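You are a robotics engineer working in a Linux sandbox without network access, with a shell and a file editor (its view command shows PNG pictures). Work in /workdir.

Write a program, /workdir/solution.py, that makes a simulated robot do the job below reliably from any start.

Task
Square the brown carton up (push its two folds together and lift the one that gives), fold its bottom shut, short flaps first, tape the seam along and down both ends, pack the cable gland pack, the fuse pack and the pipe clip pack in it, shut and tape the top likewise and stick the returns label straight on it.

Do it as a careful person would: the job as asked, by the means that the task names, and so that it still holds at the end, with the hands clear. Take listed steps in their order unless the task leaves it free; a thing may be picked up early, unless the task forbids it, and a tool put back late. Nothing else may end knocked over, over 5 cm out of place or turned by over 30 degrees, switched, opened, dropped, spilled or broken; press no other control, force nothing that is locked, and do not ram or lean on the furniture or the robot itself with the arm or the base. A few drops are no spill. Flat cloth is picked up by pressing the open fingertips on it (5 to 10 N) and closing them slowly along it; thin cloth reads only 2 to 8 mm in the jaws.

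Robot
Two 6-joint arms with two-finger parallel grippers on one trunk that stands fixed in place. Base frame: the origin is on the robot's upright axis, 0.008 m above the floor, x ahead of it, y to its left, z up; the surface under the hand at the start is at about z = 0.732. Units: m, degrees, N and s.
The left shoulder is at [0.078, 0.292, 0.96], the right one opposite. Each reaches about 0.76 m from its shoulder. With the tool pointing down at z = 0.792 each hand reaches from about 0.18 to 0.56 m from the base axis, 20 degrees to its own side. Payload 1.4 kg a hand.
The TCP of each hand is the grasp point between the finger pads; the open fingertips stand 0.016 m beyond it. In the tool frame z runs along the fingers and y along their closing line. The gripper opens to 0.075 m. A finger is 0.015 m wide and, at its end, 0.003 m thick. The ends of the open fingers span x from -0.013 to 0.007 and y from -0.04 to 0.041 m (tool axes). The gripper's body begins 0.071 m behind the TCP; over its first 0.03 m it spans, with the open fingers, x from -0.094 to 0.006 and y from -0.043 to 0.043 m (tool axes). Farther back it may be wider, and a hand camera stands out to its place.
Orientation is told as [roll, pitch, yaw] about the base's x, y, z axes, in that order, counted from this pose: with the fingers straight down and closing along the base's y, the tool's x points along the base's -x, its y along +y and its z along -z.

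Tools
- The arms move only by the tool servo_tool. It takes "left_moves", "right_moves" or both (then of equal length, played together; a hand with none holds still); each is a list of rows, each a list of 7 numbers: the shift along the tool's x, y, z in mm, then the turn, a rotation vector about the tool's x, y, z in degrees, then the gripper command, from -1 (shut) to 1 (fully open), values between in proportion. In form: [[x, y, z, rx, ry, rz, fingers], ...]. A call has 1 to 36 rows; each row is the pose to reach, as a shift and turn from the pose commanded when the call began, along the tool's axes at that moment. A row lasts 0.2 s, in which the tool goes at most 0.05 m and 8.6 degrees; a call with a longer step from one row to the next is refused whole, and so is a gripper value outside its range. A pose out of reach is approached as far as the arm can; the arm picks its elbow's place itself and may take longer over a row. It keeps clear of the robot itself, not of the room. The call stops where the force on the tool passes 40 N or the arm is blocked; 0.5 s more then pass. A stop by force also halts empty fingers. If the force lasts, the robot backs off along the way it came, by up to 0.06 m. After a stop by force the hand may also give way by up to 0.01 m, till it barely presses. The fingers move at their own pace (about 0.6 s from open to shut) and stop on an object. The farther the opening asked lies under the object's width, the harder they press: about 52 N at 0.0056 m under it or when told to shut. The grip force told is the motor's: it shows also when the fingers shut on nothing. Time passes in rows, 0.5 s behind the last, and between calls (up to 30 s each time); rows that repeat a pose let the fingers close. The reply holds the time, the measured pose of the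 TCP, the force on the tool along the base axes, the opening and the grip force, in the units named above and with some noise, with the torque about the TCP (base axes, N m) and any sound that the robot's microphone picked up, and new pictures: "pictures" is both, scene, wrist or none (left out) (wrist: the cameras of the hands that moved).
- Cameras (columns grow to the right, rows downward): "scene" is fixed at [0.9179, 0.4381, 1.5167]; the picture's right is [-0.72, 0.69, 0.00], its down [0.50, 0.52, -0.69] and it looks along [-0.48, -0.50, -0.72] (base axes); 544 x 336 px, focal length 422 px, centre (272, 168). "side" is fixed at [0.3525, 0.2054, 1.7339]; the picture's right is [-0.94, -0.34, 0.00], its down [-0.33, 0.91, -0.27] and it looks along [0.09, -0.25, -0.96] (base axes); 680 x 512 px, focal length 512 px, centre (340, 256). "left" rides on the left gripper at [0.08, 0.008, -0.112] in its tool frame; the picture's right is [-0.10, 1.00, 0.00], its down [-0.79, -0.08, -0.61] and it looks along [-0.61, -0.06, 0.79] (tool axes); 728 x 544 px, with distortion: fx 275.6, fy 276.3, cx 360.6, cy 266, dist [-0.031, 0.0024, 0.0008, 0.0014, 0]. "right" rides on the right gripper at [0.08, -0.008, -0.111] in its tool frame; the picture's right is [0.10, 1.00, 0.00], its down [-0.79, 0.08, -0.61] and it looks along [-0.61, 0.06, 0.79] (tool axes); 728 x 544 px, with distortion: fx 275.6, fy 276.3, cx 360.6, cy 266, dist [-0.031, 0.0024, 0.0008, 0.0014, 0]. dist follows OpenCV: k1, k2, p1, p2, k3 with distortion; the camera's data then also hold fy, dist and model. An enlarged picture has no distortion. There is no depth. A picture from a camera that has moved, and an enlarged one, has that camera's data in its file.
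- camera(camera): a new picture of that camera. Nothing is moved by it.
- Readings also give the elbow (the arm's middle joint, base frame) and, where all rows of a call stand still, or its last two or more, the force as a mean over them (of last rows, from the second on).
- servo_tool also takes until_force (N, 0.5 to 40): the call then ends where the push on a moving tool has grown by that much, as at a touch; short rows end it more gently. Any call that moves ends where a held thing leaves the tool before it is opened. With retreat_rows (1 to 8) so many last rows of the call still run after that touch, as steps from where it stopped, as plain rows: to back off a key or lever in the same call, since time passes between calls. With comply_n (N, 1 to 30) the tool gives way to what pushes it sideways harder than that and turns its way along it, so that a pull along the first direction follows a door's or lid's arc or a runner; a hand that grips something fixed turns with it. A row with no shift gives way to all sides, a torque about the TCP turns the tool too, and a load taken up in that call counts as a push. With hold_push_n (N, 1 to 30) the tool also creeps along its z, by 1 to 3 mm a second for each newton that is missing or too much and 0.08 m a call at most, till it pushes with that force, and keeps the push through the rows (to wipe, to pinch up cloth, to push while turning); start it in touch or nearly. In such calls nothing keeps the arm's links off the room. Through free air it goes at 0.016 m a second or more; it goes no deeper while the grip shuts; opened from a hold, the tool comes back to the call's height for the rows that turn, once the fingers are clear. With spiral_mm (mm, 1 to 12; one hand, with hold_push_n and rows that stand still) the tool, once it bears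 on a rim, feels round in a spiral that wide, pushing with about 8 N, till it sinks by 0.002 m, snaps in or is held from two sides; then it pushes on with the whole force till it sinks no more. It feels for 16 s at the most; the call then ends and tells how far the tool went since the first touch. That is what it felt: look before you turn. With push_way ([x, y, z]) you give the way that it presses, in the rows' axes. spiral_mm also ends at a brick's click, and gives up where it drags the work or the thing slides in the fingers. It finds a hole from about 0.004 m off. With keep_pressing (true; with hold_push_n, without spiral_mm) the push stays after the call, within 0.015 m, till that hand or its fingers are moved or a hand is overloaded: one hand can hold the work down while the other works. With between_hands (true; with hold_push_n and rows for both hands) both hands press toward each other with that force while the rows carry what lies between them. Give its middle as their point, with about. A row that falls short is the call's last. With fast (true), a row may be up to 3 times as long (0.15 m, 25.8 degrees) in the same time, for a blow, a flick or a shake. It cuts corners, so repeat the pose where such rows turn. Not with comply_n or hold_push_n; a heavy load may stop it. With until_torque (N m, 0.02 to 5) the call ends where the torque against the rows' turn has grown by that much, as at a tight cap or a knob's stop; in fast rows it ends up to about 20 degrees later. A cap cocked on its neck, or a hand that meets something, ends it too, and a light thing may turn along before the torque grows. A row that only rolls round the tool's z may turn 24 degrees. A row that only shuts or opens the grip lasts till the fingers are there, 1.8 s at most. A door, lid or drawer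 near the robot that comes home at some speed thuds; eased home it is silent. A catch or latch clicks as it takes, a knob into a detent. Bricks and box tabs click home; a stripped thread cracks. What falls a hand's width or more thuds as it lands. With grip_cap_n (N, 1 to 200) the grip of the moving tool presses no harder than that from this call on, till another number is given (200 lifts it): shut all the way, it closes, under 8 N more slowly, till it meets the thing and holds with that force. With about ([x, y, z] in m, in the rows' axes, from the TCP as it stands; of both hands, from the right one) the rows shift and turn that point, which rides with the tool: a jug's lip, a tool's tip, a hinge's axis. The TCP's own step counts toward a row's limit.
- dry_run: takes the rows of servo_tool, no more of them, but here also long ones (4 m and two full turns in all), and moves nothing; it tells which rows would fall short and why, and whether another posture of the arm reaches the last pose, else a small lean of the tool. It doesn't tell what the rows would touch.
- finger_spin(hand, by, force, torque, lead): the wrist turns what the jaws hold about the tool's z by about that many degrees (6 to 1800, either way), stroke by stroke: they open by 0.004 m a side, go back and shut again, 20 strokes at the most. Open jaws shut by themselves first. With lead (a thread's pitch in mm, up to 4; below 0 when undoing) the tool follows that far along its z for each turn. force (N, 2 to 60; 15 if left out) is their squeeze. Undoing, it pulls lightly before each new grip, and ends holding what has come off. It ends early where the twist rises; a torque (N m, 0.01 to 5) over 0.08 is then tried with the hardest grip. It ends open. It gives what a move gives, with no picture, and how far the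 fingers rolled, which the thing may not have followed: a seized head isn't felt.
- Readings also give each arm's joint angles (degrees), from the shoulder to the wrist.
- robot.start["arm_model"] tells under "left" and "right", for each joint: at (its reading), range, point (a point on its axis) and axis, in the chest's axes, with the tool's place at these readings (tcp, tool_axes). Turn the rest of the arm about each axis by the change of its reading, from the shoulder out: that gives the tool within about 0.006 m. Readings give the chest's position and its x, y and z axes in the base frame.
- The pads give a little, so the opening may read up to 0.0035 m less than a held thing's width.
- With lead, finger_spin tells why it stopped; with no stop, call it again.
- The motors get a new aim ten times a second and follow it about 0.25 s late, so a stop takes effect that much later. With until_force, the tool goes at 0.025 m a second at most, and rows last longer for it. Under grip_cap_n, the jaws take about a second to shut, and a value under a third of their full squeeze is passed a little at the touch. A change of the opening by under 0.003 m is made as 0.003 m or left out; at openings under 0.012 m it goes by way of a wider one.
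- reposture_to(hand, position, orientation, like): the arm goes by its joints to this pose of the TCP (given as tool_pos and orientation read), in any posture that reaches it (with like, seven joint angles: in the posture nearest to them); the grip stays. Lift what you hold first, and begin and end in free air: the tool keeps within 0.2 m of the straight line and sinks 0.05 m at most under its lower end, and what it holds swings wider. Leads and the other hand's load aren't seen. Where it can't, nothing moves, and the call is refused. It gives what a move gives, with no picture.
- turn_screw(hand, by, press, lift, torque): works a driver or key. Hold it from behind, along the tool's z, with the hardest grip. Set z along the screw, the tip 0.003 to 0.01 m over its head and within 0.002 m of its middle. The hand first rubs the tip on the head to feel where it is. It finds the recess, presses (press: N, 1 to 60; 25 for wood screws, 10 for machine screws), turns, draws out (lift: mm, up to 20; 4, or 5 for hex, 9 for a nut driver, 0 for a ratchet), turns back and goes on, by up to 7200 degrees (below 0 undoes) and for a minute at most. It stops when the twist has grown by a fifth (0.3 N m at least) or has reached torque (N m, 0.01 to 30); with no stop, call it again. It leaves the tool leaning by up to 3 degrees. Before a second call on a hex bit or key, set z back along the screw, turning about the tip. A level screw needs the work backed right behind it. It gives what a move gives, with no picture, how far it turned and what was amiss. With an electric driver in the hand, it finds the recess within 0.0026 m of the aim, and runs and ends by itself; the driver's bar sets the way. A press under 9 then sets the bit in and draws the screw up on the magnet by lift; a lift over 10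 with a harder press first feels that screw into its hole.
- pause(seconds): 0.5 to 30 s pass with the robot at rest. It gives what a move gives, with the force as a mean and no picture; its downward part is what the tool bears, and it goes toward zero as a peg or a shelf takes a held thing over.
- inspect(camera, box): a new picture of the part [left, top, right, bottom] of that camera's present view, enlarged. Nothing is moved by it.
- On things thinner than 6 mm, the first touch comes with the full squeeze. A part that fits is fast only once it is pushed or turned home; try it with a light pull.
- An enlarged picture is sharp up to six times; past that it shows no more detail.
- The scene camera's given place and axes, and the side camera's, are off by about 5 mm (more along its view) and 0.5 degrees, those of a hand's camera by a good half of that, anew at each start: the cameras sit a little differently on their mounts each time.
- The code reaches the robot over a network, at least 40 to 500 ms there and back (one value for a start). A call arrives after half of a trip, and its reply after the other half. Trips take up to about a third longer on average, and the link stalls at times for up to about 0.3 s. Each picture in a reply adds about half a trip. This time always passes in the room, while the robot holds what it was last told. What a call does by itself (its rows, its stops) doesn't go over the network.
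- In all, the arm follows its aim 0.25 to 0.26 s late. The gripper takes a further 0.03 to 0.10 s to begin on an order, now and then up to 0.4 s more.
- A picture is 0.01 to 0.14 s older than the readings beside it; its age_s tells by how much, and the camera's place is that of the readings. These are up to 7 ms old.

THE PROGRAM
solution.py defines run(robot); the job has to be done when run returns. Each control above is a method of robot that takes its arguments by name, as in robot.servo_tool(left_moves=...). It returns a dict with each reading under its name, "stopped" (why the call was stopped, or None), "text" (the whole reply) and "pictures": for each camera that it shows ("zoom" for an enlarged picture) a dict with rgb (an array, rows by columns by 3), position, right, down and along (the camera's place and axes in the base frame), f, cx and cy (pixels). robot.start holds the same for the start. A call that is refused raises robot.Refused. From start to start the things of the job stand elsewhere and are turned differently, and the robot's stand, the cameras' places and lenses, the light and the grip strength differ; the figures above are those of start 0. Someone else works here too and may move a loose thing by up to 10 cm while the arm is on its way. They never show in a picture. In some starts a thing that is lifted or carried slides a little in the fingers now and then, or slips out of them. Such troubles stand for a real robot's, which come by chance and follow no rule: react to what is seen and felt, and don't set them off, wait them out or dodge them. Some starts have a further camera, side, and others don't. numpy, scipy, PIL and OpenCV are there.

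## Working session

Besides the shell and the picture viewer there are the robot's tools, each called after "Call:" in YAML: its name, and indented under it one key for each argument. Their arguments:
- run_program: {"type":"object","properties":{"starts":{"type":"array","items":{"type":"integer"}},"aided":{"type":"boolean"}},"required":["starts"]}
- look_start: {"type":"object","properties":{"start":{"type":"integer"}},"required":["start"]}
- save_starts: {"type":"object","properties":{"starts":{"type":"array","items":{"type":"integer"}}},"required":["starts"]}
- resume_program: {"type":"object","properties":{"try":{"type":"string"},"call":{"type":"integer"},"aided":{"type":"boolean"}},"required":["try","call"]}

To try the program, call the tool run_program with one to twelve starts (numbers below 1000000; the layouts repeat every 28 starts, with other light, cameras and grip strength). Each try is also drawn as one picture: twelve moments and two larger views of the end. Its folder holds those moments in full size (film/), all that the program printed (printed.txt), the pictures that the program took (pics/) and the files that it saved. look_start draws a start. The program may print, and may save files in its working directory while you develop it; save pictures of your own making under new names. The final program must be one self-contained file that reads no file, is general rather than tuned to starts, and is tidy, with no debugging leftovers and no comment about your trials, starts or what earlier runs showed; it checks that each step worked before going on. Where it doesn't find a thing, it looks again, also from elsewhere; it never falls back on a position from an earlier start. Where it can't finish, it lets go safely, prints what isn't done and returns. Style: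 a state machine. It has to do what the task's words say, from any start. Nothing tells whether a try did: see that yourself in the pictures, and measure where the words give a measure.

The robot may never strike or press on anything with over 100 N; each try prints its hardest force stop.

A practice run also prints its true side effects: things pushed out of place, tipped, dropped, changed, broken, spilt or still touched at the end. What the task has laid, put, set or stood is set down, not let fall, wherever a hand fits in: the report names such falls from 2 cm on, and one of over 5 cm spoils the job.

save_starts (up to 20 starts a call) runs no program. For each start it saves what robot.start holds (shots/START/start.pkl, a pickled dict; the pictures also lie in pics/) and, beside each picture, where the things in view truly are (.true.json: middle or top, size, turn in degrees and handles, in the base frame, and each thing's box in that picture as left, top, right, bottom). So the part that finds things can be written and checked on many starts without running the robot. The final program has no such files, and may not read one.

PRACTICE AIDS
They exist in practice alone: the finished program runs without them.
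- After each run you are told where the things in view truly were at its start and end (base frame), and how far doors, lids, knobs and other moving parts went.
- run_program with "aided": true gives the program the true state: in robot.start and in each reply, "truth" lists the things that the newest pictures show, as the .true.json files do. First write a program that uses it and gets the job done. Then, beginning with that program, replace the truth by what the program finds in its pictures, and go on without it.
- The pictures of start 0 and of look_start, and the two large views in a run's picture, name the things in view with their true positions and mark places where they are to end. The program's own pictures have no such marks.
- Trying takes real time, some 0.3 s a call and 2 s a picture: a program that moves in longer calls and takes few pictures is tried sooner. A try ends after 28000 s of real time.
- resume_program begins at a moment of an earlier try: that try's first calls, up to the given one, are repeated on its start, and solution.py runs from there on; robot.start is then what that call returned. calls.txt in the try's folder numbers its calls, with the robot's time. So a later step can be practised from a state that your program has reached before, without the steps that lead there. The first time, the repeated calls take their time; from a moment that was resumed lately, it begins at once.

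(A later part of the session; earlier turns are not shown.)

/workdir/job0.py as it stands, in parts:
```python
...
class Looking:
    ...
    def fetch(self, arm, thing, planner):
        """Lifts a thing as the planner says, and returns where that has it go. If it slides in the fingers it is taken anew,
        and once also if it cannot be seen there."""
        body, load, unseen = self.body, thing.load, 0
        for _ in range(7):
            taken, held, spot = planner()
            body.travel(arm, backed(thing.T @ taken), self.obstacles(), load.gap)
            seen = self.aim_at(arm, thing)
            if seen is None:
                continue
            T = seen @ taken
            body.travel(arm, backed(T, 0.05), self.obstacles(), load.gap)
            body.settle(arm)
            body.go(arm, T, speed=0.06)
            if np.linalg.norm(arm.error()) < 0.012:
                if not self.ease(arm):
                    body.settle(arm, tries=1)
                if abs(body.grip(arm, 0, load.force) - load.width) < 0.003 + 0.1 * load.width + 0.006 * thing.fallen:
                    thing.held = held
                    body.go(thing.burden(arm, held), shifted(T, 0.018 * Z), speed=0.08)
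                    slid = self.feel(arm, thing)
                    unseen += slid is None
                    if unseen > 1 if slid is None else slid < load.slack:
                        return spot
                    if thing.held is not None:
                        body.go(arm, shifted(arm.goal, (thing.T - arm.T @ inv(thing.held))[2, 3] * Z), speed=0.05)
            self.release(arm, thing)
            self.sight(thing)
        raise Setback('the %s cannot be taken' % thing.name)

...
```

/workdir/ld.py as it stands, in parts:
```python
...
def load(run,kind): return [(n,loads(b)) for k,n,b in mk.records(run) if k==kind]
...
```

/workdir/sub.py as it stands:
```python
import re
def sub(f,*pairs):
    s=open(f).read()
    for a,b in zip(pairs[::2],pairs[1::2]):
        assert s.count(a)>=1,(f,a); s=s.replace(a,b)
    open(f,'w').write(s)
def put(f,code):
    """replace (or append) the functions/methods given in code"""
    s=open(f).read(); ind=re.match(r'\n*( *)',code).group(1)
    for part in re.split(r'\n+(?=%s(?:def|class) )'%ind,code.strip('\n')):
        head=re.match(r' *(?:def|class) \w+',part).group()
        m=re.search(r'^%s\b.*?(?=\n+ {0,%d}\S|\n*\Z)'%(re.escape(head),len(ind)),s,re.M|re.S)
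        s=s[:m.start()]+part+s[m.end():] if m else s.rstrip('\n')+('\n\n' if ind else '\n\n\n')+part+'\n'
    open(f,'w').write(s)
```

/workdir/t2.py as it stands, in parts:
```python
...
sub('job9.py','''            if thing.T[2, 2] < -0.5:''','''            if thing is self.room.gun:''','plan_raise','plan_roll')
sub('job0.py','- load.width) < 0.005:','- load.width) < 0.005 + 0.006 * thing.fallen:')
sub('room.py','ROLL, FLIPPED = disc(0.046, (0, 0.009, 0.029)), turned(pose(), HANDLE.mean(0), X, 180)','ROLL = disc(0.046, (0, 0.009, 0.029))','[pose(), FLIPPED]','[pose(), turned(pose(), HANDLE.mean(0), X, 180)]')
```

```bash
cd /workdir && python3 - <<'E'
from sub import *
sub('job0.py', "- load.width) < 0.005 + 0.006 * thing.fallen:", "- load.width) < 0.003 + 0.1 * load.width + 0.006 * thing.fallen:")
E
python3 mk.py final && wc solution.py && sed -n 1,500p solution.py
```

```text
  2808  18313 145395 solution.py
"""Squares a carton up, folds and tapes its bottom, packs it, folds and tapes its top and labels it.

The job is a state machine (class Job, at the end). Each state moves, then checks by sight or feel that it has
worked, and raises a Setback if not. Before it come the geometry, the soft arms, the planning of hand poses,
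the fitting of shapes to pictures and the plans for each step. Units are metres, degrees and newtons.
"""
import re
from collections import Counter, namedtuple
from contextlib import suppress
from copy import copy
from itertools import cycle, product

import cv2
import numpy as np
from scipy.optimize import least_squares
from scipy.spatial.distance import cdist
from scipy.spatial.transform import Rotation

X, Y, Z = np.eye(3)
DOWN = np.diag([-1.0, 1.0, -1.0])


class Setback(Exception):
    """A step did not come out as it should."""


# ---------------------------------------------------------------- geometry

def unit(v):
    v = np.asarray(v, float)
    return v / np.linalg.norm(v)


def cross(a, b):
    a, b = np.asarray(a, float), np.asarray(b, float)
    return a[..., [1, 2, 0]] * b[..., [2, 0, 1]] - a[..., [2, 0, 1]] * b[..., [1, 2, 0]]


def sin(deg):
    return np.sin(np.radians(deg))


def cos(deg):
    return np.cos(np.radians(deg))


def wrap(deg, period=360):
    return (deg + period / 2) % period - period / 2


def heading(v):
    return np.degrees(np.arctan2(v[1], v[0]))


def rot(axis, deg):
    x, y, z = unit(axis)
    K = np.array([[0, -z, y], [z, 0, -x], [-y, x, 0]])
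    return np.eye(3) + sin(deg) * K + (1 - cos(deg)) * K @ K


def rotvec(R):
    return Rotation.from_matrix(R).as_rotvec(degrees=True)


def rpy(roll, pitch, yaw):
    return rot(Z, yaw) @ rot(Y, pitch) @ rot(X, roll) @ DOWN


def aim(z, x=None, y=None):
    """Axes whose z is given and whose x (or y) lies as near as it can to the one given."""
    z = unit(z)
    x = unit(cross(cross(z, x) if y is None else y, z))
    return np.column_stack([x, cross(z, x), z])


def pose(p=(0, 0, 0), R=None):
    T = np.eye(4)
    T[:3, 3] = p
    if R is not None:
        T[:3, :3] = R
    return T


def inv(T):
    return pose(-T[:3, :3].T @ T[:3, 3], T[:3, :3].T)


def app(T, p):
    return np.asarray(p, float) @ T[:3, :3].T + T[:3, 3]


def shifted(T, d):
    return pose(T[:3, 3] + d, T[:3, :3])


def turned(T, point, axis, deg):
    R = rot(axis, deg)
    return pose(point - R @ point, R) @ T


def apart(A, B):
    """Distance and angle between two poses."""
    c = (np.trace(A[:3, :3].T @ B[:3, :3]) - 1) / 2
    return np.linalg.norm(A[:3, 3] - B[:3, 3]), np.degrees(np.arccos(np.clip(c, -1, 1)))


def blend(A, B, t):
    w = rotvec(A[:3, :3].T @ B[:3, :3])
    R = A[:3, :3] @ Rotation.from_rotvec(w * t, degrees=True).as_matrix()
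    return pose(A[:3, 3] * (1 - t) + B[:3, 3] * t, R)


# ---------------------------------------------------------------- the arms

JOINT_LOW = np.array([-148, -88, 2, -88, 2, -118.0])
JOINT_HIGH = np.array([173, 118, 175, 88, 178, 118.0])
STIFFNESS = np.array([80, 80, 80, 10, 10, 10.0])        # N m per radian
DEAD_BAND = np.array([0.1, 0.6, 0.5, 0.6, 0.4, 0.3])    # degrees by which friction holds a joint back
LEAST_BEND = 12                                         # an elbow that is stretched straight may lock
MOST_TRIM = np.array([2, 2, 2, 7, 7, 7])
UPPER_ARM, FOREARM, WRIST_LINK, ELBOW_OFFSET = 0.264, 0.2522, 0.074, np.radians(13.76)
WRIST = np.array([-0.0441, 0, -0.1664])                 # in tool axes
TIP = np.array([0, 0, 0.016])
OPEN = 0.075


def dot(a, b):
    return (a * b).sum(-1)


def ik(sign, T, least_bend=0):
    """Joint angles of the left (+1) or right (-1) arm for tool poses, and the reach left over."""
    x, z = T[..., :3, 0], T[..., :3, 2]
    W = T[..., :3, 3] + T[..., :3, :3] @ WRIST - [0.06, 0.3 * sign, 0.96]
    az = np.arctan2(W[..., 1], W[..., 0])
    out = np.multiply.outer(np.cos(az), X) + np.multiply.outer(np.sin(az), Y)
    phi = np.arctan2(dot(z, out), z[..., 2]) % (2 * np.pi)
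    r = dot(W, out) - 0.02 - WRIST_LINK * np.sin(phi)
    h = W[..., 2] - WRIST_LINK * np.cos(phi)
    span = np.hypot(r, h)
    bend = np.arccos(np.clip((span ** 2 - UPPER_ARM ** 2 - FOREARM ** 2) / (2 * UPPER_ARM * FOREARM), -1, cos(least_bend)))
    q2 = np.arctan2(r, h) - np.arctan2(FOREARM * np.sin(bend), UPPER_ARM + FOREARM * np.cos(bend))
    q3 = bend + ELBOW_OFFSET
    q5 = np.pi / 2 + sign * np.arcsin(np.clip(cross(out, z)[..., 2], -1, 1))
    a5 = -np.cos(phi)[..., None] * out + np.multiply.outer(np.sin(phi), Z)
    q6 = sign * np.arctan2(dot(cross(a5, x), z), -dot(a5, x))
    return np.degrees(np.stack([-sign * az, q2, q3, phi - q2 - q3, q5, q6], -1)), UPPER_ARM + FOREARM - span


def fk(sign, q):
    """Tool poses for joint angles, with a point on and the direction of each joint's axis."""
    q = np.moveaxis(np.radians(q), -1, 0)[..., None]
    out = np.cos(q[0]) * X - sign * np.sin(q[0]) * Y
    side = cross(Z, out)

    def lean(a):
        return np.sin(a) * out + np.cos(a) * Z

    base = np.array([0.06, 0.3 * sign, 0.96]) + 0 * out
    shoulder = base + 0.02 * out
    elbow = shoulder + UPPER_ARM * lean(q[1])
    cuff = elbow + FOREARM * lean(q[1] + q[2] - ELBOW_OFFSET)
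    phi = q[1] + q[2] + q[3]
    wrist = cuff + WRIST_LINK * lean(phi)
    a5 = lean(phi - np.pi / 2)
    z = np.sin(q[4]) * lean(phi) - sign * np.cos(q[4]) * side
    x = sign * np.sin(q[5]) * cross(z, a5) - np.cos(q[5]) * a5
    T = np.zeros(x.shape[:-1] + (4, 4))
    T[..., :3, :] = np.stack([x, cross(z, x), z, wrist - WRIST[0] * x - WRIST[2] * z], -1)
    T[..., 3, 3] = 1
    return (T, np.stack([base, shoulder, elbow, cuff, wrist, wrist], -2),
            np.stack([0 * out - sign * Z, side, side, side, sign * a5, -sign * z], -2))


# Balls (x, y, z, radius; millimetres, tool axes) that enclose one finger and the rest of the hand.
FINGER_BALLS = np.array([(1, 1, 12, 5), (-3, 2, 0, 8), (-3, 4, -16, 9), (-18, 4, -18, 9), (-6, 10, -34, 12),
                         (-30, 10, -36, 12), (-8, 13, -55, 14), (-33, 13, -55, 14), (-58, 13, -55, 14),
                         (-83, 13, -60, 14)]) / 1000
HAND_BALLS = np.array([(x, y, -75, 18) for x in (-9, -44, -79) for y in (-30, 0, 30)]
                      + [(-44, 0, z, 34) for z in (-105, -135, -165, -190)]
                      + [(x, 0, -122, 10) for x in (0, 20, 40, 60)] + [(87, 0, -122, 17), (-83, 0, -100, 20)]) / 1000


class Block:
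    """An oriented box that the arms keep clear of."""

    def __init__(self, T, size, middle=(0, 0, 0)):
        self.T, self.half = T @ pose(middle), np.asarray(size, float) / 2

    def distance(self, points):
        d = np.abs((points - self.T[:3, 3]) @ self.T[:3, :3]) - self.half
        return np.linalg.norm(np.maximum(d, 0), axis=-1) + np.minimum(d.max(-1), 0)


class Balls:
    """Balls (x, y, z, radius) that an arm keeps clear of."""

    def __init__(self, balls):
        self.balls = balls

    def distance(self, points):
        parts = np.array_split(points.reshape(-1, 3), 1 + points.size // 15000)
        return np.concatenate([(cdist(part, self.balls[:, :3]) - self.balls[:, 3]).min(1) for part in parts]).reshape(points.shape[:-1])


TRUNK = [Block(pose((0.0, 0, 0.78)), (0.33, 0.86, 0.18)), Block(pose((-0.03, 0, 1.3)), (0.08, 0.08, 1.0)),
         Block(pose((0.06, 0.3, 0.9)), (0.13, 0.13, 0.2)), Block(pose((0.06, -0.3, 0.9)), (0.13, 0.13, 0.2))]


class Way:
    """A waypoint: where the tool is to be, the force it is to exert there and its opening."""

    def __init__(self, T, force=(0, 0, 0), gap=None):
        self.T, self.force, self.gap = T, np.asarray(force, float), gap


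class Arm:
    """One soft arm. Its joints and its foot lie a little off what is told of them, and commands lead
    the wanted pose by what load and friction take away."""

    def __init__(self, name, reply):
        self.name, self.sign = name, 1 if name == 'left' else -1
        self.offset, self.shift = np.zeros(6), np.zeros(3)
        self.read(reply)
        self.order, self.adrift = self.gap, False
        self.carry()
        self.halted()

    def read(self, reply):
        self.told = pose(reply[self.name + '_tool_pos'], rpy(*reply[self.name + '_orientation']))
        self.T = self.truly(self.told)
        self.q = ik(self.sign, self.T)[0]
        self.gap, self.joints = reply[self.name + '_finger_gap'], reply[self.name + '_joint angles']

    def truly(self, told):
        return shifted(fk(self.sign, ik(self.sign, told)[0] + self.offset)[0], self.shift)

    def as_told(self, T):
        return fk(self.sign, ik(self.sign, shifted(T, -self.shift))[0] - self.offset)[0]

    def calibrate(self, offset, shift):
        goal, self.offset, self.shift = self.as_told(self.goal), offset, shift
        self.T, self.goal = self.truly(self.told), self.truly(goal)
        self.q = ik(self.sign, self.T)[0]

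    def leeway(self, T):
        """How far poses are inside the arm's limits, in degrees or millimetres of reach."""
        q, slack = ik(self.sign, pose(-self.shift) @ T)
        return np.minimum(np.minimum(q - self.offset - JOINT_LOW, JOINT_HIGH + self.offset - q).min(-1), slack * 1000 - 3)

    def halted(self):
        self.command, self.goal = self.told, self.T
        self.force, self.lead, self.trim = np.zeros(3), np.zeros(6), np.zeros(6)

    def carry(self, weight=0.0, middle=TIP, contact=TIP, balls=()):
        """Tells the arm what it holds: its weight, middle, working point and shape, in tool axes."""
        self.weight, self.middle, self.contact, self.load = weight, middle, contact, np.reshape(balls, (-1, 4))

    def balls(self, q, gap=None):
        """The balls that enclose the arm and its load at these joint angles."""
        finger = FINGER_BALLS + [0, (self.gap if gap is None else gap) / 2, 0, 0]
        local = np.vstack([finger, finger * [1, -1, 1, 1], HAND_BALLS, self.load])
        T, joints, axes = fk(self.sign, q)
        hand = np.swapaxes(T[..., :3, :3] @ local[:, :3].T, -1, -2) + T[..., None, :3, 3]
        elbow, cuff, wrist = joints[..., 2, :], joints[..., 3, :], joints[..., 4, :]
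        crook = elbow + 0.24 * cross(cuff - elbow, axes[..., 2, :])
        links = [wrist + d * self.sign * axes[..., 4, :] for d in (0.035, 0.065)]
        links += [cuff + t * (crook - cuff) for t in np.linspace(0, 1, 6)] + [elbow]
        middles = np.concatenate([hand, np.stack(links, -2)], -2)
        radii = np.concatenate([local[:, 3], [0.046, 0.046, 0.046, 0.048, 0.052, 0.06, 0.068, 0.068, 0.06]])
        return np.concatenate([middles, np.broadcast_to(radii[:, None], middles.shape[:-1] + (1,))], -1)

    def clearance(self, q, obstacles, gap=None):
        balls = self.balls(q, gap)
        return np.min([(o.distance(balls[..., :3]) - balls[..., 3]).min(-1) for o in obstacles], 0)

    def route(self, T, obstacles, other, gap, margin=0.025):
        """Poses that lead the arm to T past the obstacles and the other arm when joined in joint space, or None.
        The robot itself judges its arms as they are commanded."""
        obstacles, judged = obstacles + [Balls(other.balls(other.q))], TRUNK + [Balls(other.balls(ik(other.sign, other.command)[0]))]

        def clearance(q):
            return np.minimum(self.clearance(q, obstacles, gap), self.clearance(q - self.offset, judged, gap))

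        ends = np.array([ik(self.sign, self.goal)[0], ik(self.sign, T)[0]])
        room = np.minimum(clearance(ends) - 0.003, margin)

        def free(a, b):
            q = np.linspace(a, b, int(np.abs(b - a).max() / 2.5) + 2)
            need = np.minimum((room + 0.0006 * np.abs(q[:, None] - ends).max(-1)).min(1), margin)
            return (clearance(q) >= need).all()

        if free(*ends):
            return [T]
        rng = np.random.default_rng(0)
        trees, weight = ([[ends[0]]], [[ends[1]]]), np.array([1, 1, 0.8, 0.5, 0.4, 0.2])
        for i in range(1500):
            spread = (8 + i / 15) / np.sqrt(weight)
            q = np.clip(rng.normal(ends[0] + rng.random() * (ends[1] - ends[0]), spread), JOINT_LOW + 8, JOINT_HIGH - 8)
            if q[2] < 25 or np.abs(ik(self.sign, fk(self.sign, q)[0])[0] - q).max() > 1 or not free(q, q):
                continue
            joined = []
            for tree in trees:
                near = sorted(tree, key=lambda path: np.linalg.norm((path[-1] - q) * weight))[:3]
                path = next((path for path in near if free(path[-1], q)), None)
                if path is not None:
                    tree.append(path + [q])
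                    joined.append(path)
            if len(joined) == 2:
                path, at, poses = joined[0] + [q] + joined[1][::-1], 0, []
                while at < len(path) - 1:
                    at = next(k for k in range(len(path) - 1, at, -1) if k == at + 1 or free(path[at], path[k]))
                    poses.append(fk(self.sign, path[at])[0])
                return poses
        return None

    def levers(self, q, point):
        """Motion of a point of the tool per radian of each joint."""
        T, points, axes = fk(self.sign, q)
        return cross(axes, (T[..., :3, :] @ [*point, 1])[..., None, :] - points)

    def pressing(self, poses, force):
        """Where the tool is commanded to when its fingertips exert a force in these poses."""
        q = ik(self.sign, poses)[0]
        return fk(self.sign, q + np.degrees(self.levers(q, TIP) @ force / STIFFNESS))[0]

    def step(self, T, force):
        """Moves the goal on to T and returns the command that brings the tool there."""
        q = ik(self.sign, T)[0]
        change = q - ik(self.sign, self.goal)[0]
        self.lead = np.clip(self.lead + change / 0.4, -1, 1)
        self.trim = self.trim * np.exp(-np.abs(change).max() / 25)
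        self.goal, self.force = T, force
        torque = self.levers(q, self.contact) @ force + self.levers(q, self.middle) @ (self.weight * Z)
        return self.limited(self.as_told(fk(self.sign, q + np.degrees(torque / STIFFNESS) + self.lead * DEAD_BAND + self.trim)[0]))

    def limited(self, command):
        return fk(self.sign, np.clip(ik(self.sign, command, LEAST_BEND)[0], JOINT_LOW - 2, JOINT_HIGH + 2))[0]

    def error(self):
        """Where the contact point is, less where it is meant to be."""
        return app(self.T, self.contact) - app(self.goal, self.contact)

    def correct(self, blocked=()):
        """Works the remaining error into the next command, except along blocked directions."""
        goal = shifted(self.goal, sum((d * (d @ self.error()) for d in blocked), np.zeros(3)))
        miss = ik(self.sign, goal)[0] - self.q
        off = np.abs(miss) > 0.12
        self.trim = np.clip(self.trim + 0.8 * miss * off, -MOST_TRIM, MOST_TRIM)
        self.lead = np.where(off & (miss * self.lead < 0), 0.5 * np.sign(miss), self.lead)

    def resistance(self, direction):
        """The force that the contact point meets along a direction, reckoned from how far it lags."""
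        levers = self.levers(self.q, self.contact)
        give = levers.T / STIFFNESS @ levers @ direction
        return self.force @ direction - give @ self.error() / (give @ give)

    def push(self):
        """The force that the contact point exerts, reckoned from how far the joints are bent."""
        torque = STIFFNESS * np.radians(ik(self.sign, self.command)[0] - ik(self.sign, self.told)[0])
        torque -= self.levers(self.q, self.middle) @ (self.weight * Z)
        trust = 1 / (STIFFNESS * (DEAD_BAND + 0.1))
        return np.linalg.lstsq(self.levers(self.q, self.contact) * trust[:, None], torque * trust, rcond=None)[0]


class Body:
    """Both arms."""

    def __init__(self, robot):
        self.robot, self.heard, self.trail = robot, '', []
        self.left, self.right = self.arms = Arm('left', robot.start), Arm('right', robot.start)

    def take(self, reply):
        for arm in self.arms:
            arm.read(reply)
        self.heard += ' '.join(re.findall('heard: (.*)', reply['text']))
        return reply

    def move(self, left=None, right=None, speed=0.2, rest=0, by_joints=False, **options):
        """Leads the arms through waypoints together."""
        ways = {}
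        for arm, way in ((self.left, left), (self.right, right)):
            if way is not None:
                ways[arm] = [w if isinstance(w, Way) else Way(w) for w in (way if isinstance(way, list) else [way])]
        rows = []
        for i in range(max(map(len, ways.values()))):
            legs = {arm: (Way(arm.goal, arm.force, arm.order), way[min(i, len(way) - 1)]) for arm, way in ways.items()}
            count = max(self.rows_for(arm, a.T, b.T, speed, by_joints) for arm, (a, b) in legs.items())
            self.trail.append({arm: None if by_joints else Way(arm.goal, gap=arm.order) for arm in ways})
            for t in np.arange(1, count + 1) / count:
                rows.append({})
                for arm, (a, b) in legs.items():
                    if by_joints:
                        T = fk(arm.sign, (1 - t) * ik(arm.sign, a.T)[0] + t * ik(arm.sign, b.T)[0])[0]
                    else:
                        T = blend(a.T, b.T, t)
                    arm.order = a.gap if b.gap is None else b.gap if by_joints else (1 - t) * a.gap + t * b.gap
                    rows[-1][arm] = arm.step(T, (1 - t) * a.force + t * b.force), arm.order
        self.play(rows + rows[-1:] * rest, options)

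    @staticmethod
    def rows_for(arm, A, B, speed, by_joints):
        length, angle = apart(A, B)
        if by_joints:
            angle = max(angle, np.abs(ik(arm.sign, A)[0] - ik(arm.sign, B)[0]).max())
        return max(1, int(np.ceil(max(length / (0.2 * speed), angle / min(8.3, 3 + 25 * speed)))))

    def play(self, rows, options):
        """Sends rows of commands. A stop makes both arms slack, so one that only holds still is told its command
        again. Something that slides out of a hand which carries nothing is no reason to stop."""
        moving, through, self.heard, patience = list(rows[0]), True, '', len(rows) + 2
        while rows:
            batch, last = [], {arm: arm.command for arm in rows[0]}
            for row in rows:
                parts = max(self.rows_for(arm, last[arm], T, 0.24, False) for arm, (T, _) in row.items())
                batch += [{arm: (blend(last[arm], T, (k + 1) / parts), gap) for arm, (T, gap) in row.items()}
                          for k in range(parts)]
                last = {arm: T for arm, (T, _) in row.items()}
            moves = {}
            for arm in last:
                steps = [(inv(arm.command) @ row[arm][0], row[arm][1]) for row in batch[:36]]
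                moves[arm.name + '_moves'] = [
                    [*(1000 * D[:3, 3]).tolist(), *rotvec(D[:3, :3]).tolist(), min(1.0, float(2 * gap / OPEN - 1))]
                    for D, gap in steps]
                arm.command = batch[:36][-1][arm][0]
            resting = {arm: arm.told for arm in self.arms if arm not in last}
            reply = self.take(self.robot.servo_tool(**moves, **options))
            stop, rows = reply['stopped'], batch[36:]
            if stop:
                still = {arm: (arm.command, arm.order) for arm in self.arms if arm not in moving and through and patience}
                for arm in self.arms:
                    arm.command, arm.adrift = resting.get(arm, arm.told), True
                through &= 'left the tool' in stop and not any(arm.weight and arm.name + ' hand' in stop for arm in self.arms)
                rows, patience = [still] * bool(still), patience - 1
                if through and patience > 0:
                    rows = [{**still, **row} for row in batch[int(re.search(r'\d+|$', stop).group() or 36):] or batch[-1:]]
            elif 'out of reach' in reply['text']:
                for arm in last:
                    arm.halted()
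                    self.anchor(arm)
                raise Setback('an arm has fallen short')
        if not through:
            for arm in moving:
                arm.halted()
            raise Setback('an arm has been stopped')

    def clear(self, *arms):
        """Notes that these arms are in free air."""
        self.trail.append(dict.fromkeys(arms))

    def go(self, arm, way, **options):
        self.move(**{arm.name: way}, **options)

    def other(self, arm):
        return self.right if arm is self.left else self.left

    def travel(self, arm, T, obstacles, gap=None):
        """Takes an arm to T through free air."""
        poses = arm.route(T, obstacles, self.other(arm), max(arm.gap, gap or 0))
        if poses is None:
            raise Setback('no free way for the %s arm' % arm.name)
        if arm.adrift:
            self.anchor(arm)
        self.go(arm, [Way(P, gap=gap) for P in poses], by_joints=True)

    def settle(self, *arms, within=0.002, blocked=(), tries=3):
        """Corrects the arms until their contact points are where they are meant to be. Returns whether they are."""
        for left in range(tries, -1, -1):
            off = [arm for arm in arms if
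                   np.linalg.norm(arm.error() - sum((d * (d @ arm.error()) for d in blocked), np.zeros(3))) > within]
            if not off or not left:
                return not off
            for arm in off:
                arm.correct(blocked)
            self.move(**{arm.name: Way(arm.goal, arm.force) for arm in off})

    def grip(self, arm, gap, cap=200):
        self.go(arm, Way(arm.goal, arm.force, gap), rest=7, grip_cap_n=cap)
        return arm.gap

    def wait(self, seconds):
        self.take(self.robot.pause(seconds=seconds))

    def anchor(self, arm):
        """Rows count from an arm's last command. When a call has ended early that is in doubt, so it is given one outright."""
        T, arm.adrift = arm.limited(arm.told), True
        angles = Rotation.from_matrix(T[:3, :3] @ DOWN).as_euler('xyz', degrees=True)
        with suppress(self.robot.Refused):
            self.take(self.robot.reposture_to(hand=arm.name, position=T[:3, 3].tolist(), orientation=angles.tolist(), like=list(arm.joints)))
            arm.command, arm.adrift = T, False


# ---------------------------------------------------------------- choosing how to hold the tool

ATTITUDES = np.array([rot(Z, az) @ rot(Y, -lean) @ rot(Z, spin - az) @ DOWN for lean in range(0, 91, 10)
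                      for az in np.linspace(0, 360, max(1, round(36 * sin(lean))), endpoint=False)
                      for spin in range(0, 360, 15)])


def at(points, R, contact=TIP):
```

```bash
cd /workdir && cat job1.py job2.py job3.py
```

```text
class Squaring(Looking):
    """From the flat carton to the tube that stands bottom up."""

    def arrange(self):
        """Makes room: puts packs aside and slides the flat carton to where both hands can get at its folds."""
        room, body = self.room, self.body
        if self.carton and self.glimpse():
            return self.stand
        self.carton, self.work = None, plan_place(room)
        if self.setbacks['square']:
            room.flat.gauge(self.glances(room.flat.T[:3, 3], 0.3))
        if room.flat.corner > FLAT:
            return self.square
        for _ in range(5):
            self.sight(room.flat)
            path, claimed = plan_layout(body.arms, room, self.work)
            for pack in room.packs:
                if pack.block().distance(claimed).min() < 0.01 or not in_reach(self.left, pack, pack_holds(pack), room.around(pack)):
                    self.put_aside(pack, claimed)
            if len(path) == 1:
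                return self.square
            choices = [(0, 0.1, 0.01), (-0.04, 0.15, 0.01), (-0.09, 0.16, 0.01)], [(0, -0.1, 0.011)]
            self.slide(body.arms, room.flat, path, [points @ path[3, :3, :3] for points in choices], room.around())
        raise Setback('the flat carton does not slide into place')

    def square(self):
        """Pushes the folds together, lifts the right one, and folds the carton well past square, since it springs back.
        With each attempt the right finger meets its fold at another height."""
        body, room = self.body, self.room
        slants = rate_squaring(body.arms, room.flat.T[None], room.around(*room.packs))[1][0]
        gap = (0.011, 0.007, 0.014)[self.setbacks['square'] % 3]

        def ways(stage, force, down=(0, 0), raised=0.0):
            A, B = (room.flat.T @ T for T in at_folds(*stage, slants=slants, gap=gap))
            push = force * unit(app(B, TIP) - app(A, TIP))
            return (Way(A, push * [1, 1, 0] - down[0] * Z, 0),
                    Way(shifted(B, raised * Z), -push - down[1] * Z, np.interp(stage[0], [20, 45], [gap, 0.025])))

        def squeeze(*steps, speed=0.06):
            for step in steps:
                body.move(*ways(*step), speed=speed)
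                if max(np.linalg.norm(arm.error()) for arm in body.arms) > 0.065:
                    raise Setback('a finger has slipped off its fold')
            return np.linalg.norm(app(self.left.T, TIP) - app(self.right.T, TIP))

        def let_go():
            body.move(*(backed(arm.goal, 0.05) for arm in body.arms), speed=0.1)

        def prise():
            span = squeeze((beside, 0, (4, 3)), ((FLAT,), 8, (4, 3)), ((FLAT,), 12, (5, 4)), speed=0.05)
            squeeze(((FLAT,), 14, (5, -1), 0.02), ((FLAT,), 21, (6, -1), 0.03), speed=0.04)
            if squeeze(*OPENING[:3]) > span - 0.011:
                squeeze(((18,), 13, (4, 0)), ((FLAT,), 10), (beside, 0))
                let_go()
                raise Setback('the carton has not opened')
            return OPENING[3:]

        corner = room.flat.corner
        beside = corner, 0, 0.035, 0.009 if corner == FLAT else 0.015
        self.bring({arm: Way(shifted(way.T, 0.04 * Z), gap=way.gap) for arm, way in zip(body.arms, ways(beside, 0))})
        if not self.sight(room.flat):
            return self.arrange
        squeeze((beside, 0), speed=0.05)
        squeeze(*prise() if corner == FLAT else [((corner,), 5, (4, 0))] + [step for step in OPENING if step[0][0] > corner])
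        squeeze(*((overfolded(angle), 5, (-0.5, -0.5)) for angle in (90, 110, 125, 140)), speed=0.08)
        body.wait(8)
        squeeze(((120, 22, 0.08), 3), ((97, 0, 0.09), 1.5), ((88, 0, 0.09), 0.5), ((80, 0, 0.09, 0.012), 0))
        let_go()
        self.carton = Carton(room.flat.T @ LYING)
        if not self.glimpse() or self.right.clearance(self.right.q, self.carton.blocks()) < 0.015:
            self.pull_free(ways((90, 0, 0.09), 0)[1].T)
        if abs(self.carton.corner - 90) < 15:
            self.done.add('square the carton')
        return self.stand

    def pull_free(self, T):
        """The carton comes along with the right hand if a fingertip is caught in the slot between two flaps. That hand
        then returns to its pose at the fold, and the left one holds the carton down and askew, which widens the slot."""
        body, (left, right) = self.body, self.body.arms
        self.carton = Carton(self.room.flat.T @ LYING)
        body.go(right, T, speed=0.06)
        R, off = gripping(-Z, 70, True)
        poses = at(app(self.carton.B, [(0.02, 0.079 + up, 0) for up in (0.04, 0)]), R)
        above, on = Options(left, poses, [self.obstacles()] * 2, 0, off).best(right.balls(right.q)[None]).poses
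        body.travel(left, above, self.obstacles(), 0)
        body.go(left, [on, Way(on, -8 * Z)], speed=0.05)
        askew = self.carton.B[:3, :2] @ [cos(110), sin(110) - 1] * WIDTH
        body.move(Way(shifted(on, askew), -8 * Z), [shifted(T, askew), backed(shifted(T, askew), 0.08), backed(T, 0.07)], speed=0.04)
        body.go(left, [Way(on, -4 * Z), on, above], speed=0.06)
        body.clear(left, right)
        self.locate()

    def stand(self):
        """Takes the lying carton by its upper flap and stands it on its other end."""
        if self.carton.others:
            self.locate()
        if self.carton.B[2, 2] > 0.5:
            return self.take_pack if self.carton.upper_end() == 'top' else self.turn_gun
        self.lift_by_flap(0.02 * Y, 0.102, on_its_side(self.room, self.work) if self.carton.lower == SHUT else self.room.flat.T @ LYING)
        return self.stand

    def lift_by_flap(self, *otherwise):
        """Stands the carton at the work place. Where the hand cannot get at the flap, it is lifted by its walls instead."""
        body, arm, carton = self.body, self.left, self.carton
        path = stand_path(carton, self.work)
        try:
            poses, balls, _ = plan_stand(arm, path, carton.corner, self.room.around())
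        except Setback:
            return self.lift_by_walls(*otherwise)
        self.stand_by(self.right, [Balls(balls.reshape(-1, 4))] + [block for B in path for block in carton.at(B).blocks()])
        body.travel(arm, poses[0], self.obstacles(), 0.05)
        if self.moved():
            return
        body.go(arm, [poses[1], Way(shifted(poses[1], 0.005 * Z), gap=0.018)], speed=0.1)
        if body.grip(arm, 0, 40) < 0.001:
            raise Setback('the flap was missed')
        arm.carry(1.0, app(inv(poses[2]), path[1, :3, 3]))
        standing = shifted(self.work, -carton.ends()[0] * Z)
        carton.others = [standing, carton.B]
        body.go(arm, list(poses[2:-2]), speed=0.12)
        body.settle(arm)
        body.go(arm, poses[-2], speed=0.04)
        carton.B = standing
        arm.carry()
        body.go(arm, [poses[-2], Way(poses[-2], gap=0.012)], rest=3)
        body.grip(arm, 0.05)
        body.go(arm, poses[-1], speed=0.1)
        self.locate()

    def lift_by_walls(self, pivot, height, there):
        """Both hands lift the carton between two fingertips, under which it is free to swing, and set it down in a new pose."""
        body, carton = self.body, self.carton
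        try:
            path, plans = plan_lift(body.arms, carton, there, pivot, self.room.z + height, self.room.around())
        except Setback:
            return self.shove(there)
        lifts = np.full(2, 0.5)

        def lead(k, share, speed=0.06):
            """A hand that squeezes tends to ride up or down, so its lift is trimmed from step to step."""
            axle = path[k][:3, 0]
            body.move(*(Way(plan.poses[k], share * (arm.sign * carton.squeeze() * axle + (k > 1) * lift * Z))
                        for arm, plan, lift in zip(body.arms, plans, lifts)), speed=speed)
            errors = np.array([arm.error() for arm in body.arms])
            lifts[:] -= 40 * errors[:, 2]
            if (errors[0] - errors[1]) @ axle > 0.026 or np.abs(errors).max() > 0.045:
                ends = [shifted(arm.goal, max(0, error[2]) * Z) for arm, error in zip(body.arms, errors)]
                over = np.clip(self.room.z + 0.2 - path[k][2, 3], 0.015, 0.06)
                for out, up in ((0, 0.005), (0.035, 0.01), (0.035, over)):
                    body.move(*(shifted(T, up * Z - out * arm.sign * axle) for arm, T in zip(body.arms, ends)), speed=0.06)
                    body.clear(*body.arms)
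                raise Setback('the carton has slipped from between the hands')

        def swings():
            """If the carton sticks between the fingertips, they ease off for a moment."""
            hanging = carton.at(path[4] @ inv(path[5]) @ there)
            for share in (1, 0.7, 0.5):
                lead(4, share)
                body.wait(1)
                lead(4, 1)
                views = self.glances(hanging.B[:3, 3], 0.27) + [self.eyes.view(arm.name) for arm in body.arms]
                if not hanging.lags(views, pivot):
                    return True
            return False

        self.bring({arm: Way(plan.poses[0], gap=0) for arm, plan in zip(body.arms, plans)})
        if self.moved():
            return
        body.settle(*body.arms)
        for share in (0, 0.35, 1):
            lead(1, share)
        carton.others = [there, path[3] @ inv(path[2]) @ carton.B]
        for k in (2, 3, 4):
            lead(k, 1, 0.04)
        *way, off = (5, 6) if apart(carton.B, there)[1] < 60 or swings() else (3, 2, 1, 0)
        for k in way:
            lead(k, 1, 0.04)
        if off:
            carton.B = there
        for k, share in ((way[-1], 0.35), (way[-1], 0), (off, 0)):
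            lead(k, share)
        for arm in body.arms:
            self.rest(arm, self.obstacles())
        self.locate()

    def shove(self, there):
        plan, arm = plan_shove(self.body.arms, self.carton, there, self.room.around())
        self.prod(arm, plan, self.moved)
        self.locate()

    def centre(self, loose=()):
        """Finds the standing carton, and brings it back to the work place if it has strayed."""
        for _ in range(3):
            B = self.locate(loose)
            off, turn = np.linalg.norm((B - self.work)[:2, 3] - [0.01, 0]), heading(B[:, 0]) - heading(self.work[:, 0])
            if off < 0.04 and -6 < turn < 10 and overreach(B) < max(0.015, overreach(self.work) + 0.012):
                break
            lift = self.lift_by_flap if self.carton.lower == OPENED and max(self.carton.upper) < 30 else self.lift_by_walls
            height = -self.carton.ends()[0]
            lift(0.02 * Z, height + 0.023, self.work @ pose(height * Z, rot(Z, 3)))
        return self.carton.B


class Folding(Squaring):
    """Folding the flaps of whichever end is up."""

    def fold_short_flaps(self):
        """Both hands push them in at once, and past level, since they spring back."""
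        body, B = self.body, self.centre((0, 2))
        lean = min(0, *self.carton.upper[::2])
        plans = plan_shorts(body.arms, B, lean, self.room.around())

        def ways(angle, force=0.0):
            return [Way(short_poses(B, side, plan.poses[0, :3, :3], [angle])[0], -force * flap_frame(B, side, angle)[:3, 0],
                        short_gap(angle)) for plan, side in zip(plans, (2, 0))]

        self.bring({arm: Way(plan.poses[0], gap=short_gap(0)) for arm, plan in zip(body.arms, plans)})
        if self.moved():
            return self.fold_short_flaps
        for angle in (lean - 5, -3, 6, 15, 24, 33, 42, 52, 62, 72, 82, 92, 103, 114, 114):
            body.move(*ways(angle, np.interp(angle, [0, 20, 40, 60, 100], [0, 3.5, 4.5, 4.5, 2.5])), speed=0.08)
            for arm in body.arms:
                if np.linalg.norm(arm.error()) > (0.03 if angle > -5 else 0.013):
                    raise Setback('a short flap does not follow')
                arm.correct()
        body.wait(8)
        for angle in (90, 65):
            body.move(*ways(angle), speed=0.08)
        body.move(*(backed(arm.goal, 0.08) for arm in body.arms), speed=0.1)
        self.carton.upper = (68, 0, 68, 0)
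        return self.fold_long_flaps

    def fold_long_flaps(self):
        """The far flap goes half way and keeps the short ones down while the near one is shut. Let go, they spring
        back only part of the way."""
        body, (left, right), B, around = self.body, self.body.arms, self.centre((1, 3)), self.room.around()
        fold, hold = plan_far_flap(body.arms, self.carton, around)
        self.bring({left: Way(fold.poses[0], gap=STRIDES[0].gap), right: Way(hold.poses[0], gap=0)})
        if self.moved():
            return self.fold_long_flaps
        for stride, mine, other in list(zip(STRIDES, fold.poses, hold.poses))[1:]:
            down = -3 * Z * (stride.up < 0.01)
            body.move(Way(mine, down, stride.gap), Way(other, down), speed=0.08)
        if body.grip(left, 0, 30) > 0.007:
            body.go(right, hold.poses[0], speed=0.1)
            hold = plan_free(right, B, around, left)
            body.travel(right, hold.poses[0], self.obstacles())
            body.go(right, [hold.poses[1], Way(hold.poses[1], -7 * Z)], speed=0.06, rest=5)
            if left.gap > 0.007:
                raise Setback('the far long flap is caught')
        pinch = left.T
        body.move(Way(pinch, -5 * Z), hold.poses[0], speed=0.1)
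        self.carton.upper = (90, 57, 90, max(0, self.carton.upper[3] - 5))
        left.carry(contact=app(inv(pinch) @ B, [-0.005, 0.06, 0.06]))
        force = self.shut_flap(right, 3, 0.75, lambda angle: turned(pinch, app(pinch, TIP + 0.012 * X), B[:3, 0], -20 * ramp(angle, 25, 60)))
        left.carry()
        body.move([Way(left.T, gap=0.008), Way(shifted(left.T, 0.008 * B[:3, 1] + 0.018 * Z), gap=0.05)],
                  Way(right.goal, -(force + 4) * Z), speed=0.06, rest=2)
        body.go(left, backed(left.goal, 0.07), speed=0.1)
        self.carton.upper = (90, 32, 90, 90)
        self.shut_flap(left, 1, 0.4, lambda angle: at(on_long_flap(self.carton.B, 3, 90, out=0.052), right.goal[:3, :3])[0])
        body.wait(5)
        body.move(*([shifted(arm.T, on_long_flap(B, side, 52, off) - on_long_flap(B, side, 90)) for off in (0.005, 0.04)]
                    for arm, side in ((left, 1), (right, 3))), speed=0.06)
        self.carton.upper = (88, 52, 88, 52)
        self.done.add('fold the ' + self.carton.upper_end())
        return self.take_gun

    def shut_flap(self, arm, side, share, beside):
        """A fingertip shuts a long flap with the force that this is found to take, which is returned. The other
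        hand, which is on the carton, takes a share of that force and tells how the carton gives way. Under the force the
        flap trails behind what the arm reads."""
        body, carton, other, around = self.body, self.carton, self.body.other(arm), self.room.around()
        R, first = plan_push(arm, carton, side, around, other), carton.upper[side]
        body.travel(arm, pushing(carton.B, side, R, first, 0.025), around + carton_blocks(carton.B, carton.upper), 0)
        self.glimpse()
        B = carton.B
        body.move(**{arm.name: pushing(B, side, R, first, 0.008), other.name: Way(beside(first), other.force)}, speed=0.06)
        body.settle(arm, tries=1)
        angle, force, down, before = first - 2, 0, other.force, other.error()
        for _ in range(24):
            angle = min(90, angle + np.interp(angle - first, [15, 40], [7, 12]))
            H, sway = flap_frame(B, side, max(32, angle)), (other.error() - before) * [1, 1, 0]
            force += np.interp(angle - first, [22, 38], [2, 0.7])
            push = -force * flap_frame(B, side, max(32, angle - force * np.interp(angle, [40, 80], [0.9, 0.2])))[:3, 0]
            body.move(**{arm.name: Way(shifted(pushing(B, side, R, angle), sway), push),
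                         other.name: Way(beside(angle), down - share * push * [1, 1, 0])}, speed=0.06)
            force, lag = arm.resistance(-H[:3, 0]), arm.error() @ H[:3, 0]
            if force > 18 or np.linalg.norm(arm.error()) > 0.03:
                break
            if angle == 90 and lag < 0.008:
                return force
            angle -= np.clip(np.degrees(lag / 0.06), 0, 6)
        raise Setback('a long flap is caught')


class Taping(Folding):
    """Taping the seam of whichever end is up."""

    def turn_gun(self):
        """The wrist cannot take the gun in the working hold as it lies, so it is first laid down turned."""
        gun = self.room.gun
        self.park = self.fetch(self.right, gun, lambda: plan_park(self.right, self.room, self.work))
        self.home = gun.T if self.home is None else self.home
        self.put(self.right, gun, self.park)
        return self.fold_short_flaps

    def take_gun(self):
        gun, holds = self.room.gun, Holds(WORKING_HOLD[None], WORKING_HOLD[None], 0)

        def planner():
            return plan_carry(self.right, gun, holds, gun.T[None], self.obstacles(gun))

        self.centre((1, 3))
        try:
            planner()
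        except Setback:
            self.turn_gun()
        self.fetch(self.right, gun, planner)
        return self.cover

    def cover(self):
        """The left hand shuts both long flaps and stays on them."""
        body, arm, gun, B = self.body, self.left, self.room.gun, self.locate((1, 3))
        R = plan_cover(arm, B, self.room.around(), gun_balls(self.right, gun, B, [(SEAM[2], ON_TOP, -35)])[:1]).poses[0, :3, :3]
        body.travel(arm, shifted(covering(B, R, 45).T, 0.05 * Z), self.obstacles(), OPEN)
        if self.moved():
            return self.cover
        body.go(arm, covering(B, R, 40), speed=0.08)
        body.settle(arm, tries=1)
        force = 0
        for angle in (52, 60, 68, 76, 84, 90):
            body.go(arm, covering(B, R, angle, force + 2.5), speed=0.06, rest=1)
            force = min(20, arm.resistance(-Z))
        body.go(arm, covering(B, R, 90, 24), speed=0.06, rest=1)
        if not -0.035 < arm.error()[2] < 0.004:
            raise Setback('the long flaps do not shut')
        self.carton.upper = SHUT
        self.glimpse()
        return self.start_tape

    def roll(self, stations, pitch, force=0.0, toward=None):
        """Leads the roller through stations (x, z) of the carton's frame, pressing toward a direction of that frame.
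        If the left hand is on the carton it pushes against that. Returns whether tape was heard to come off the roll."""
        B, (left, right), heard = self.carton.B, self.body.arms, ''
        normals = [] if toward is None else [B[:3, :3] @ toward]
        push = force * sum(normals, 0 * Z)
        brace = Way(left.goal, [*(-0.7 * push[:2]), left.force[2]]) if left.force.any() else None
        for x, z in stations:
            right.correct(normals)
            self.body.move(brace, Way(gun_at(B, x, z, pitch) @ self.room.gun.held, push), speed=0.03)
            heard += self.body.heard
            if right.gap < 0.01:
                self.check_hold(right, self.room.gun)
            if np.linalg.norm(right.error()) > 0.025:
                raise Setback('the roller is off the seam')
        self.torn |= 'snap' in heard
        return 'rip' in heard

    def stick(self, stations, pitch, toward):
        """Rolls the tape on. Where none comes off the roll, the gun is swung a little to either side and pressed harder."""
        gun, missed, ahead = self.room.gun, 0, unit(np.subtract(stations[1], stations[0]))

        def swing(station, angle):
            eased = self.roll([station], pitch, 0, toward)
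            gun.held = gun.held @ pose(R=rot(Y, angle))
            gun.burden(self.right, gun.held)
            return self.roll([station], pitch, 0, toward) or eased

        for station in stations:
            for angle, lead, force in RUBS:
                if angle and swing(station, angle) or self.roll([station + lead * ahead], pitch, force, toward):
                    missed = 0
                    break
            else:
                missed += 1
            if missed > 1:
                raise Setback('the tape does not stick')

    def start_tape(self):
        """Tapes up the right end and as far along the seam as the left hand leaves room. The roller tells if the carton gives way."""
        self.body.travel(self.right, gun_at(self.carton.B, 0.16, LEG[0], -35) @ self.room.gun.held, self.obstacles())
        self.check_hold(self.right, self.room.gun)
        foot, self.torn = LEG[0] - 0.003, False
        self.roll([(0.14, foot), (0.134, foot)], -35)
        self.stick([(ON_WALL, z) for z in (foot, *LEG[1:])], -35, -X)
        self.roll([(ON_WALL, 0.043)], -35, 3, -X)
        self.carton.B = self.carton.B @ pose(min(0, self.right.error() @ self.carton.B[:3, 0] + 0.004) * X)
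        self.roll([(ON_WALL, 0.05)], -35, 1.5, -X)
        self.roll([(0.128, 0.06), (0.127, 0.069), (0.118, 0.072), (0.102, 0.069)], -35)
        self.stick([(x, ON_TOP) for x in SEAM[:3]], -35, -Z)
        self.withdraw(self.left)
        return self.finish_tape

    def finish_tape(self):
        """Tapes the rest of the seam and down the left end, and draws the gun away until the tape parts."""
        body, (left, right), gun, B = self.body, self.body.arms, self.room.gun, self.locate()
        self.stick([(x, ON_TOP) for x in SEAM[3:]], -18, -Z)
        self.roll([(-0.103, ON_TOP)], -18, 3, -Z)
        self.roll([(-0.108, ON_TOP)], -18, 1.5, -Z)
        self.roll([(-0.114, 0.07)], -12)
        self.roll([(-0.126, 0.069)], -4)
        self.roll([(-0.133, 0.06), (-0.133, 0.042)], 5)
        steady, force = plan_steady(body.arms, gun, B, self.room.around(), 0.008 * self.setbacks['finish_tape'])
        body.travel(left, backed(steady, 0.03), self.obstacles(), 0)
        body.go(left, [steady, Way(steady, -force / 2 * Z), Way(steady, -force * Z)], speed=0.04)
        begun = self.roll([(-ON_WALL, LEG[2])], 5, 2, X)
        self.stick([(-ON_WALL, z) for z in LEG[1 if begun else 2::-1]], 5, X)
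        self.roll([(-ON_WALL, LEG[0]), (-0.135, LEG[0])], 5)
        self.withdraw(left)
        self.roll([(-0.15, LEG[0])], 5)
        body.go(right, plan_cut(right, gun, B, self.obstacles(), left).poses[-1], speed=0.04)
        if 'snap' not in body.heard:
            raise Setback('the tape has not parted')
        if self.torn and self.setbacks['finish_tape'] < 2:
            raise Setback('the tape has torn on the way')
        self.done.add('tape the ' + self.carton.upper_end())
        return self.park_gun

    def park_gun(self):
        if self.room.gun.held is not None:
            self.put(self.right, self.room.gun, self.park)
        return self.return_gun if self.carton.upper_end() == 'top' else self.turn_over

    def return_gun(self):
        gun = self.room.gun
        self.put(self.right, gun, self.fetch(self.right, gun, lambda: plan_return(self.right, gun, self.home, self.obstacles(gun))))
        distance, angle = apart(*(T @ pose(gun.middle) for T in (gun.T, self.home)))
        if distance > 0.04 or angle > 25:
            return self.return_gun
        self.done.add('put the tape gun back')
        return self.take_label
```

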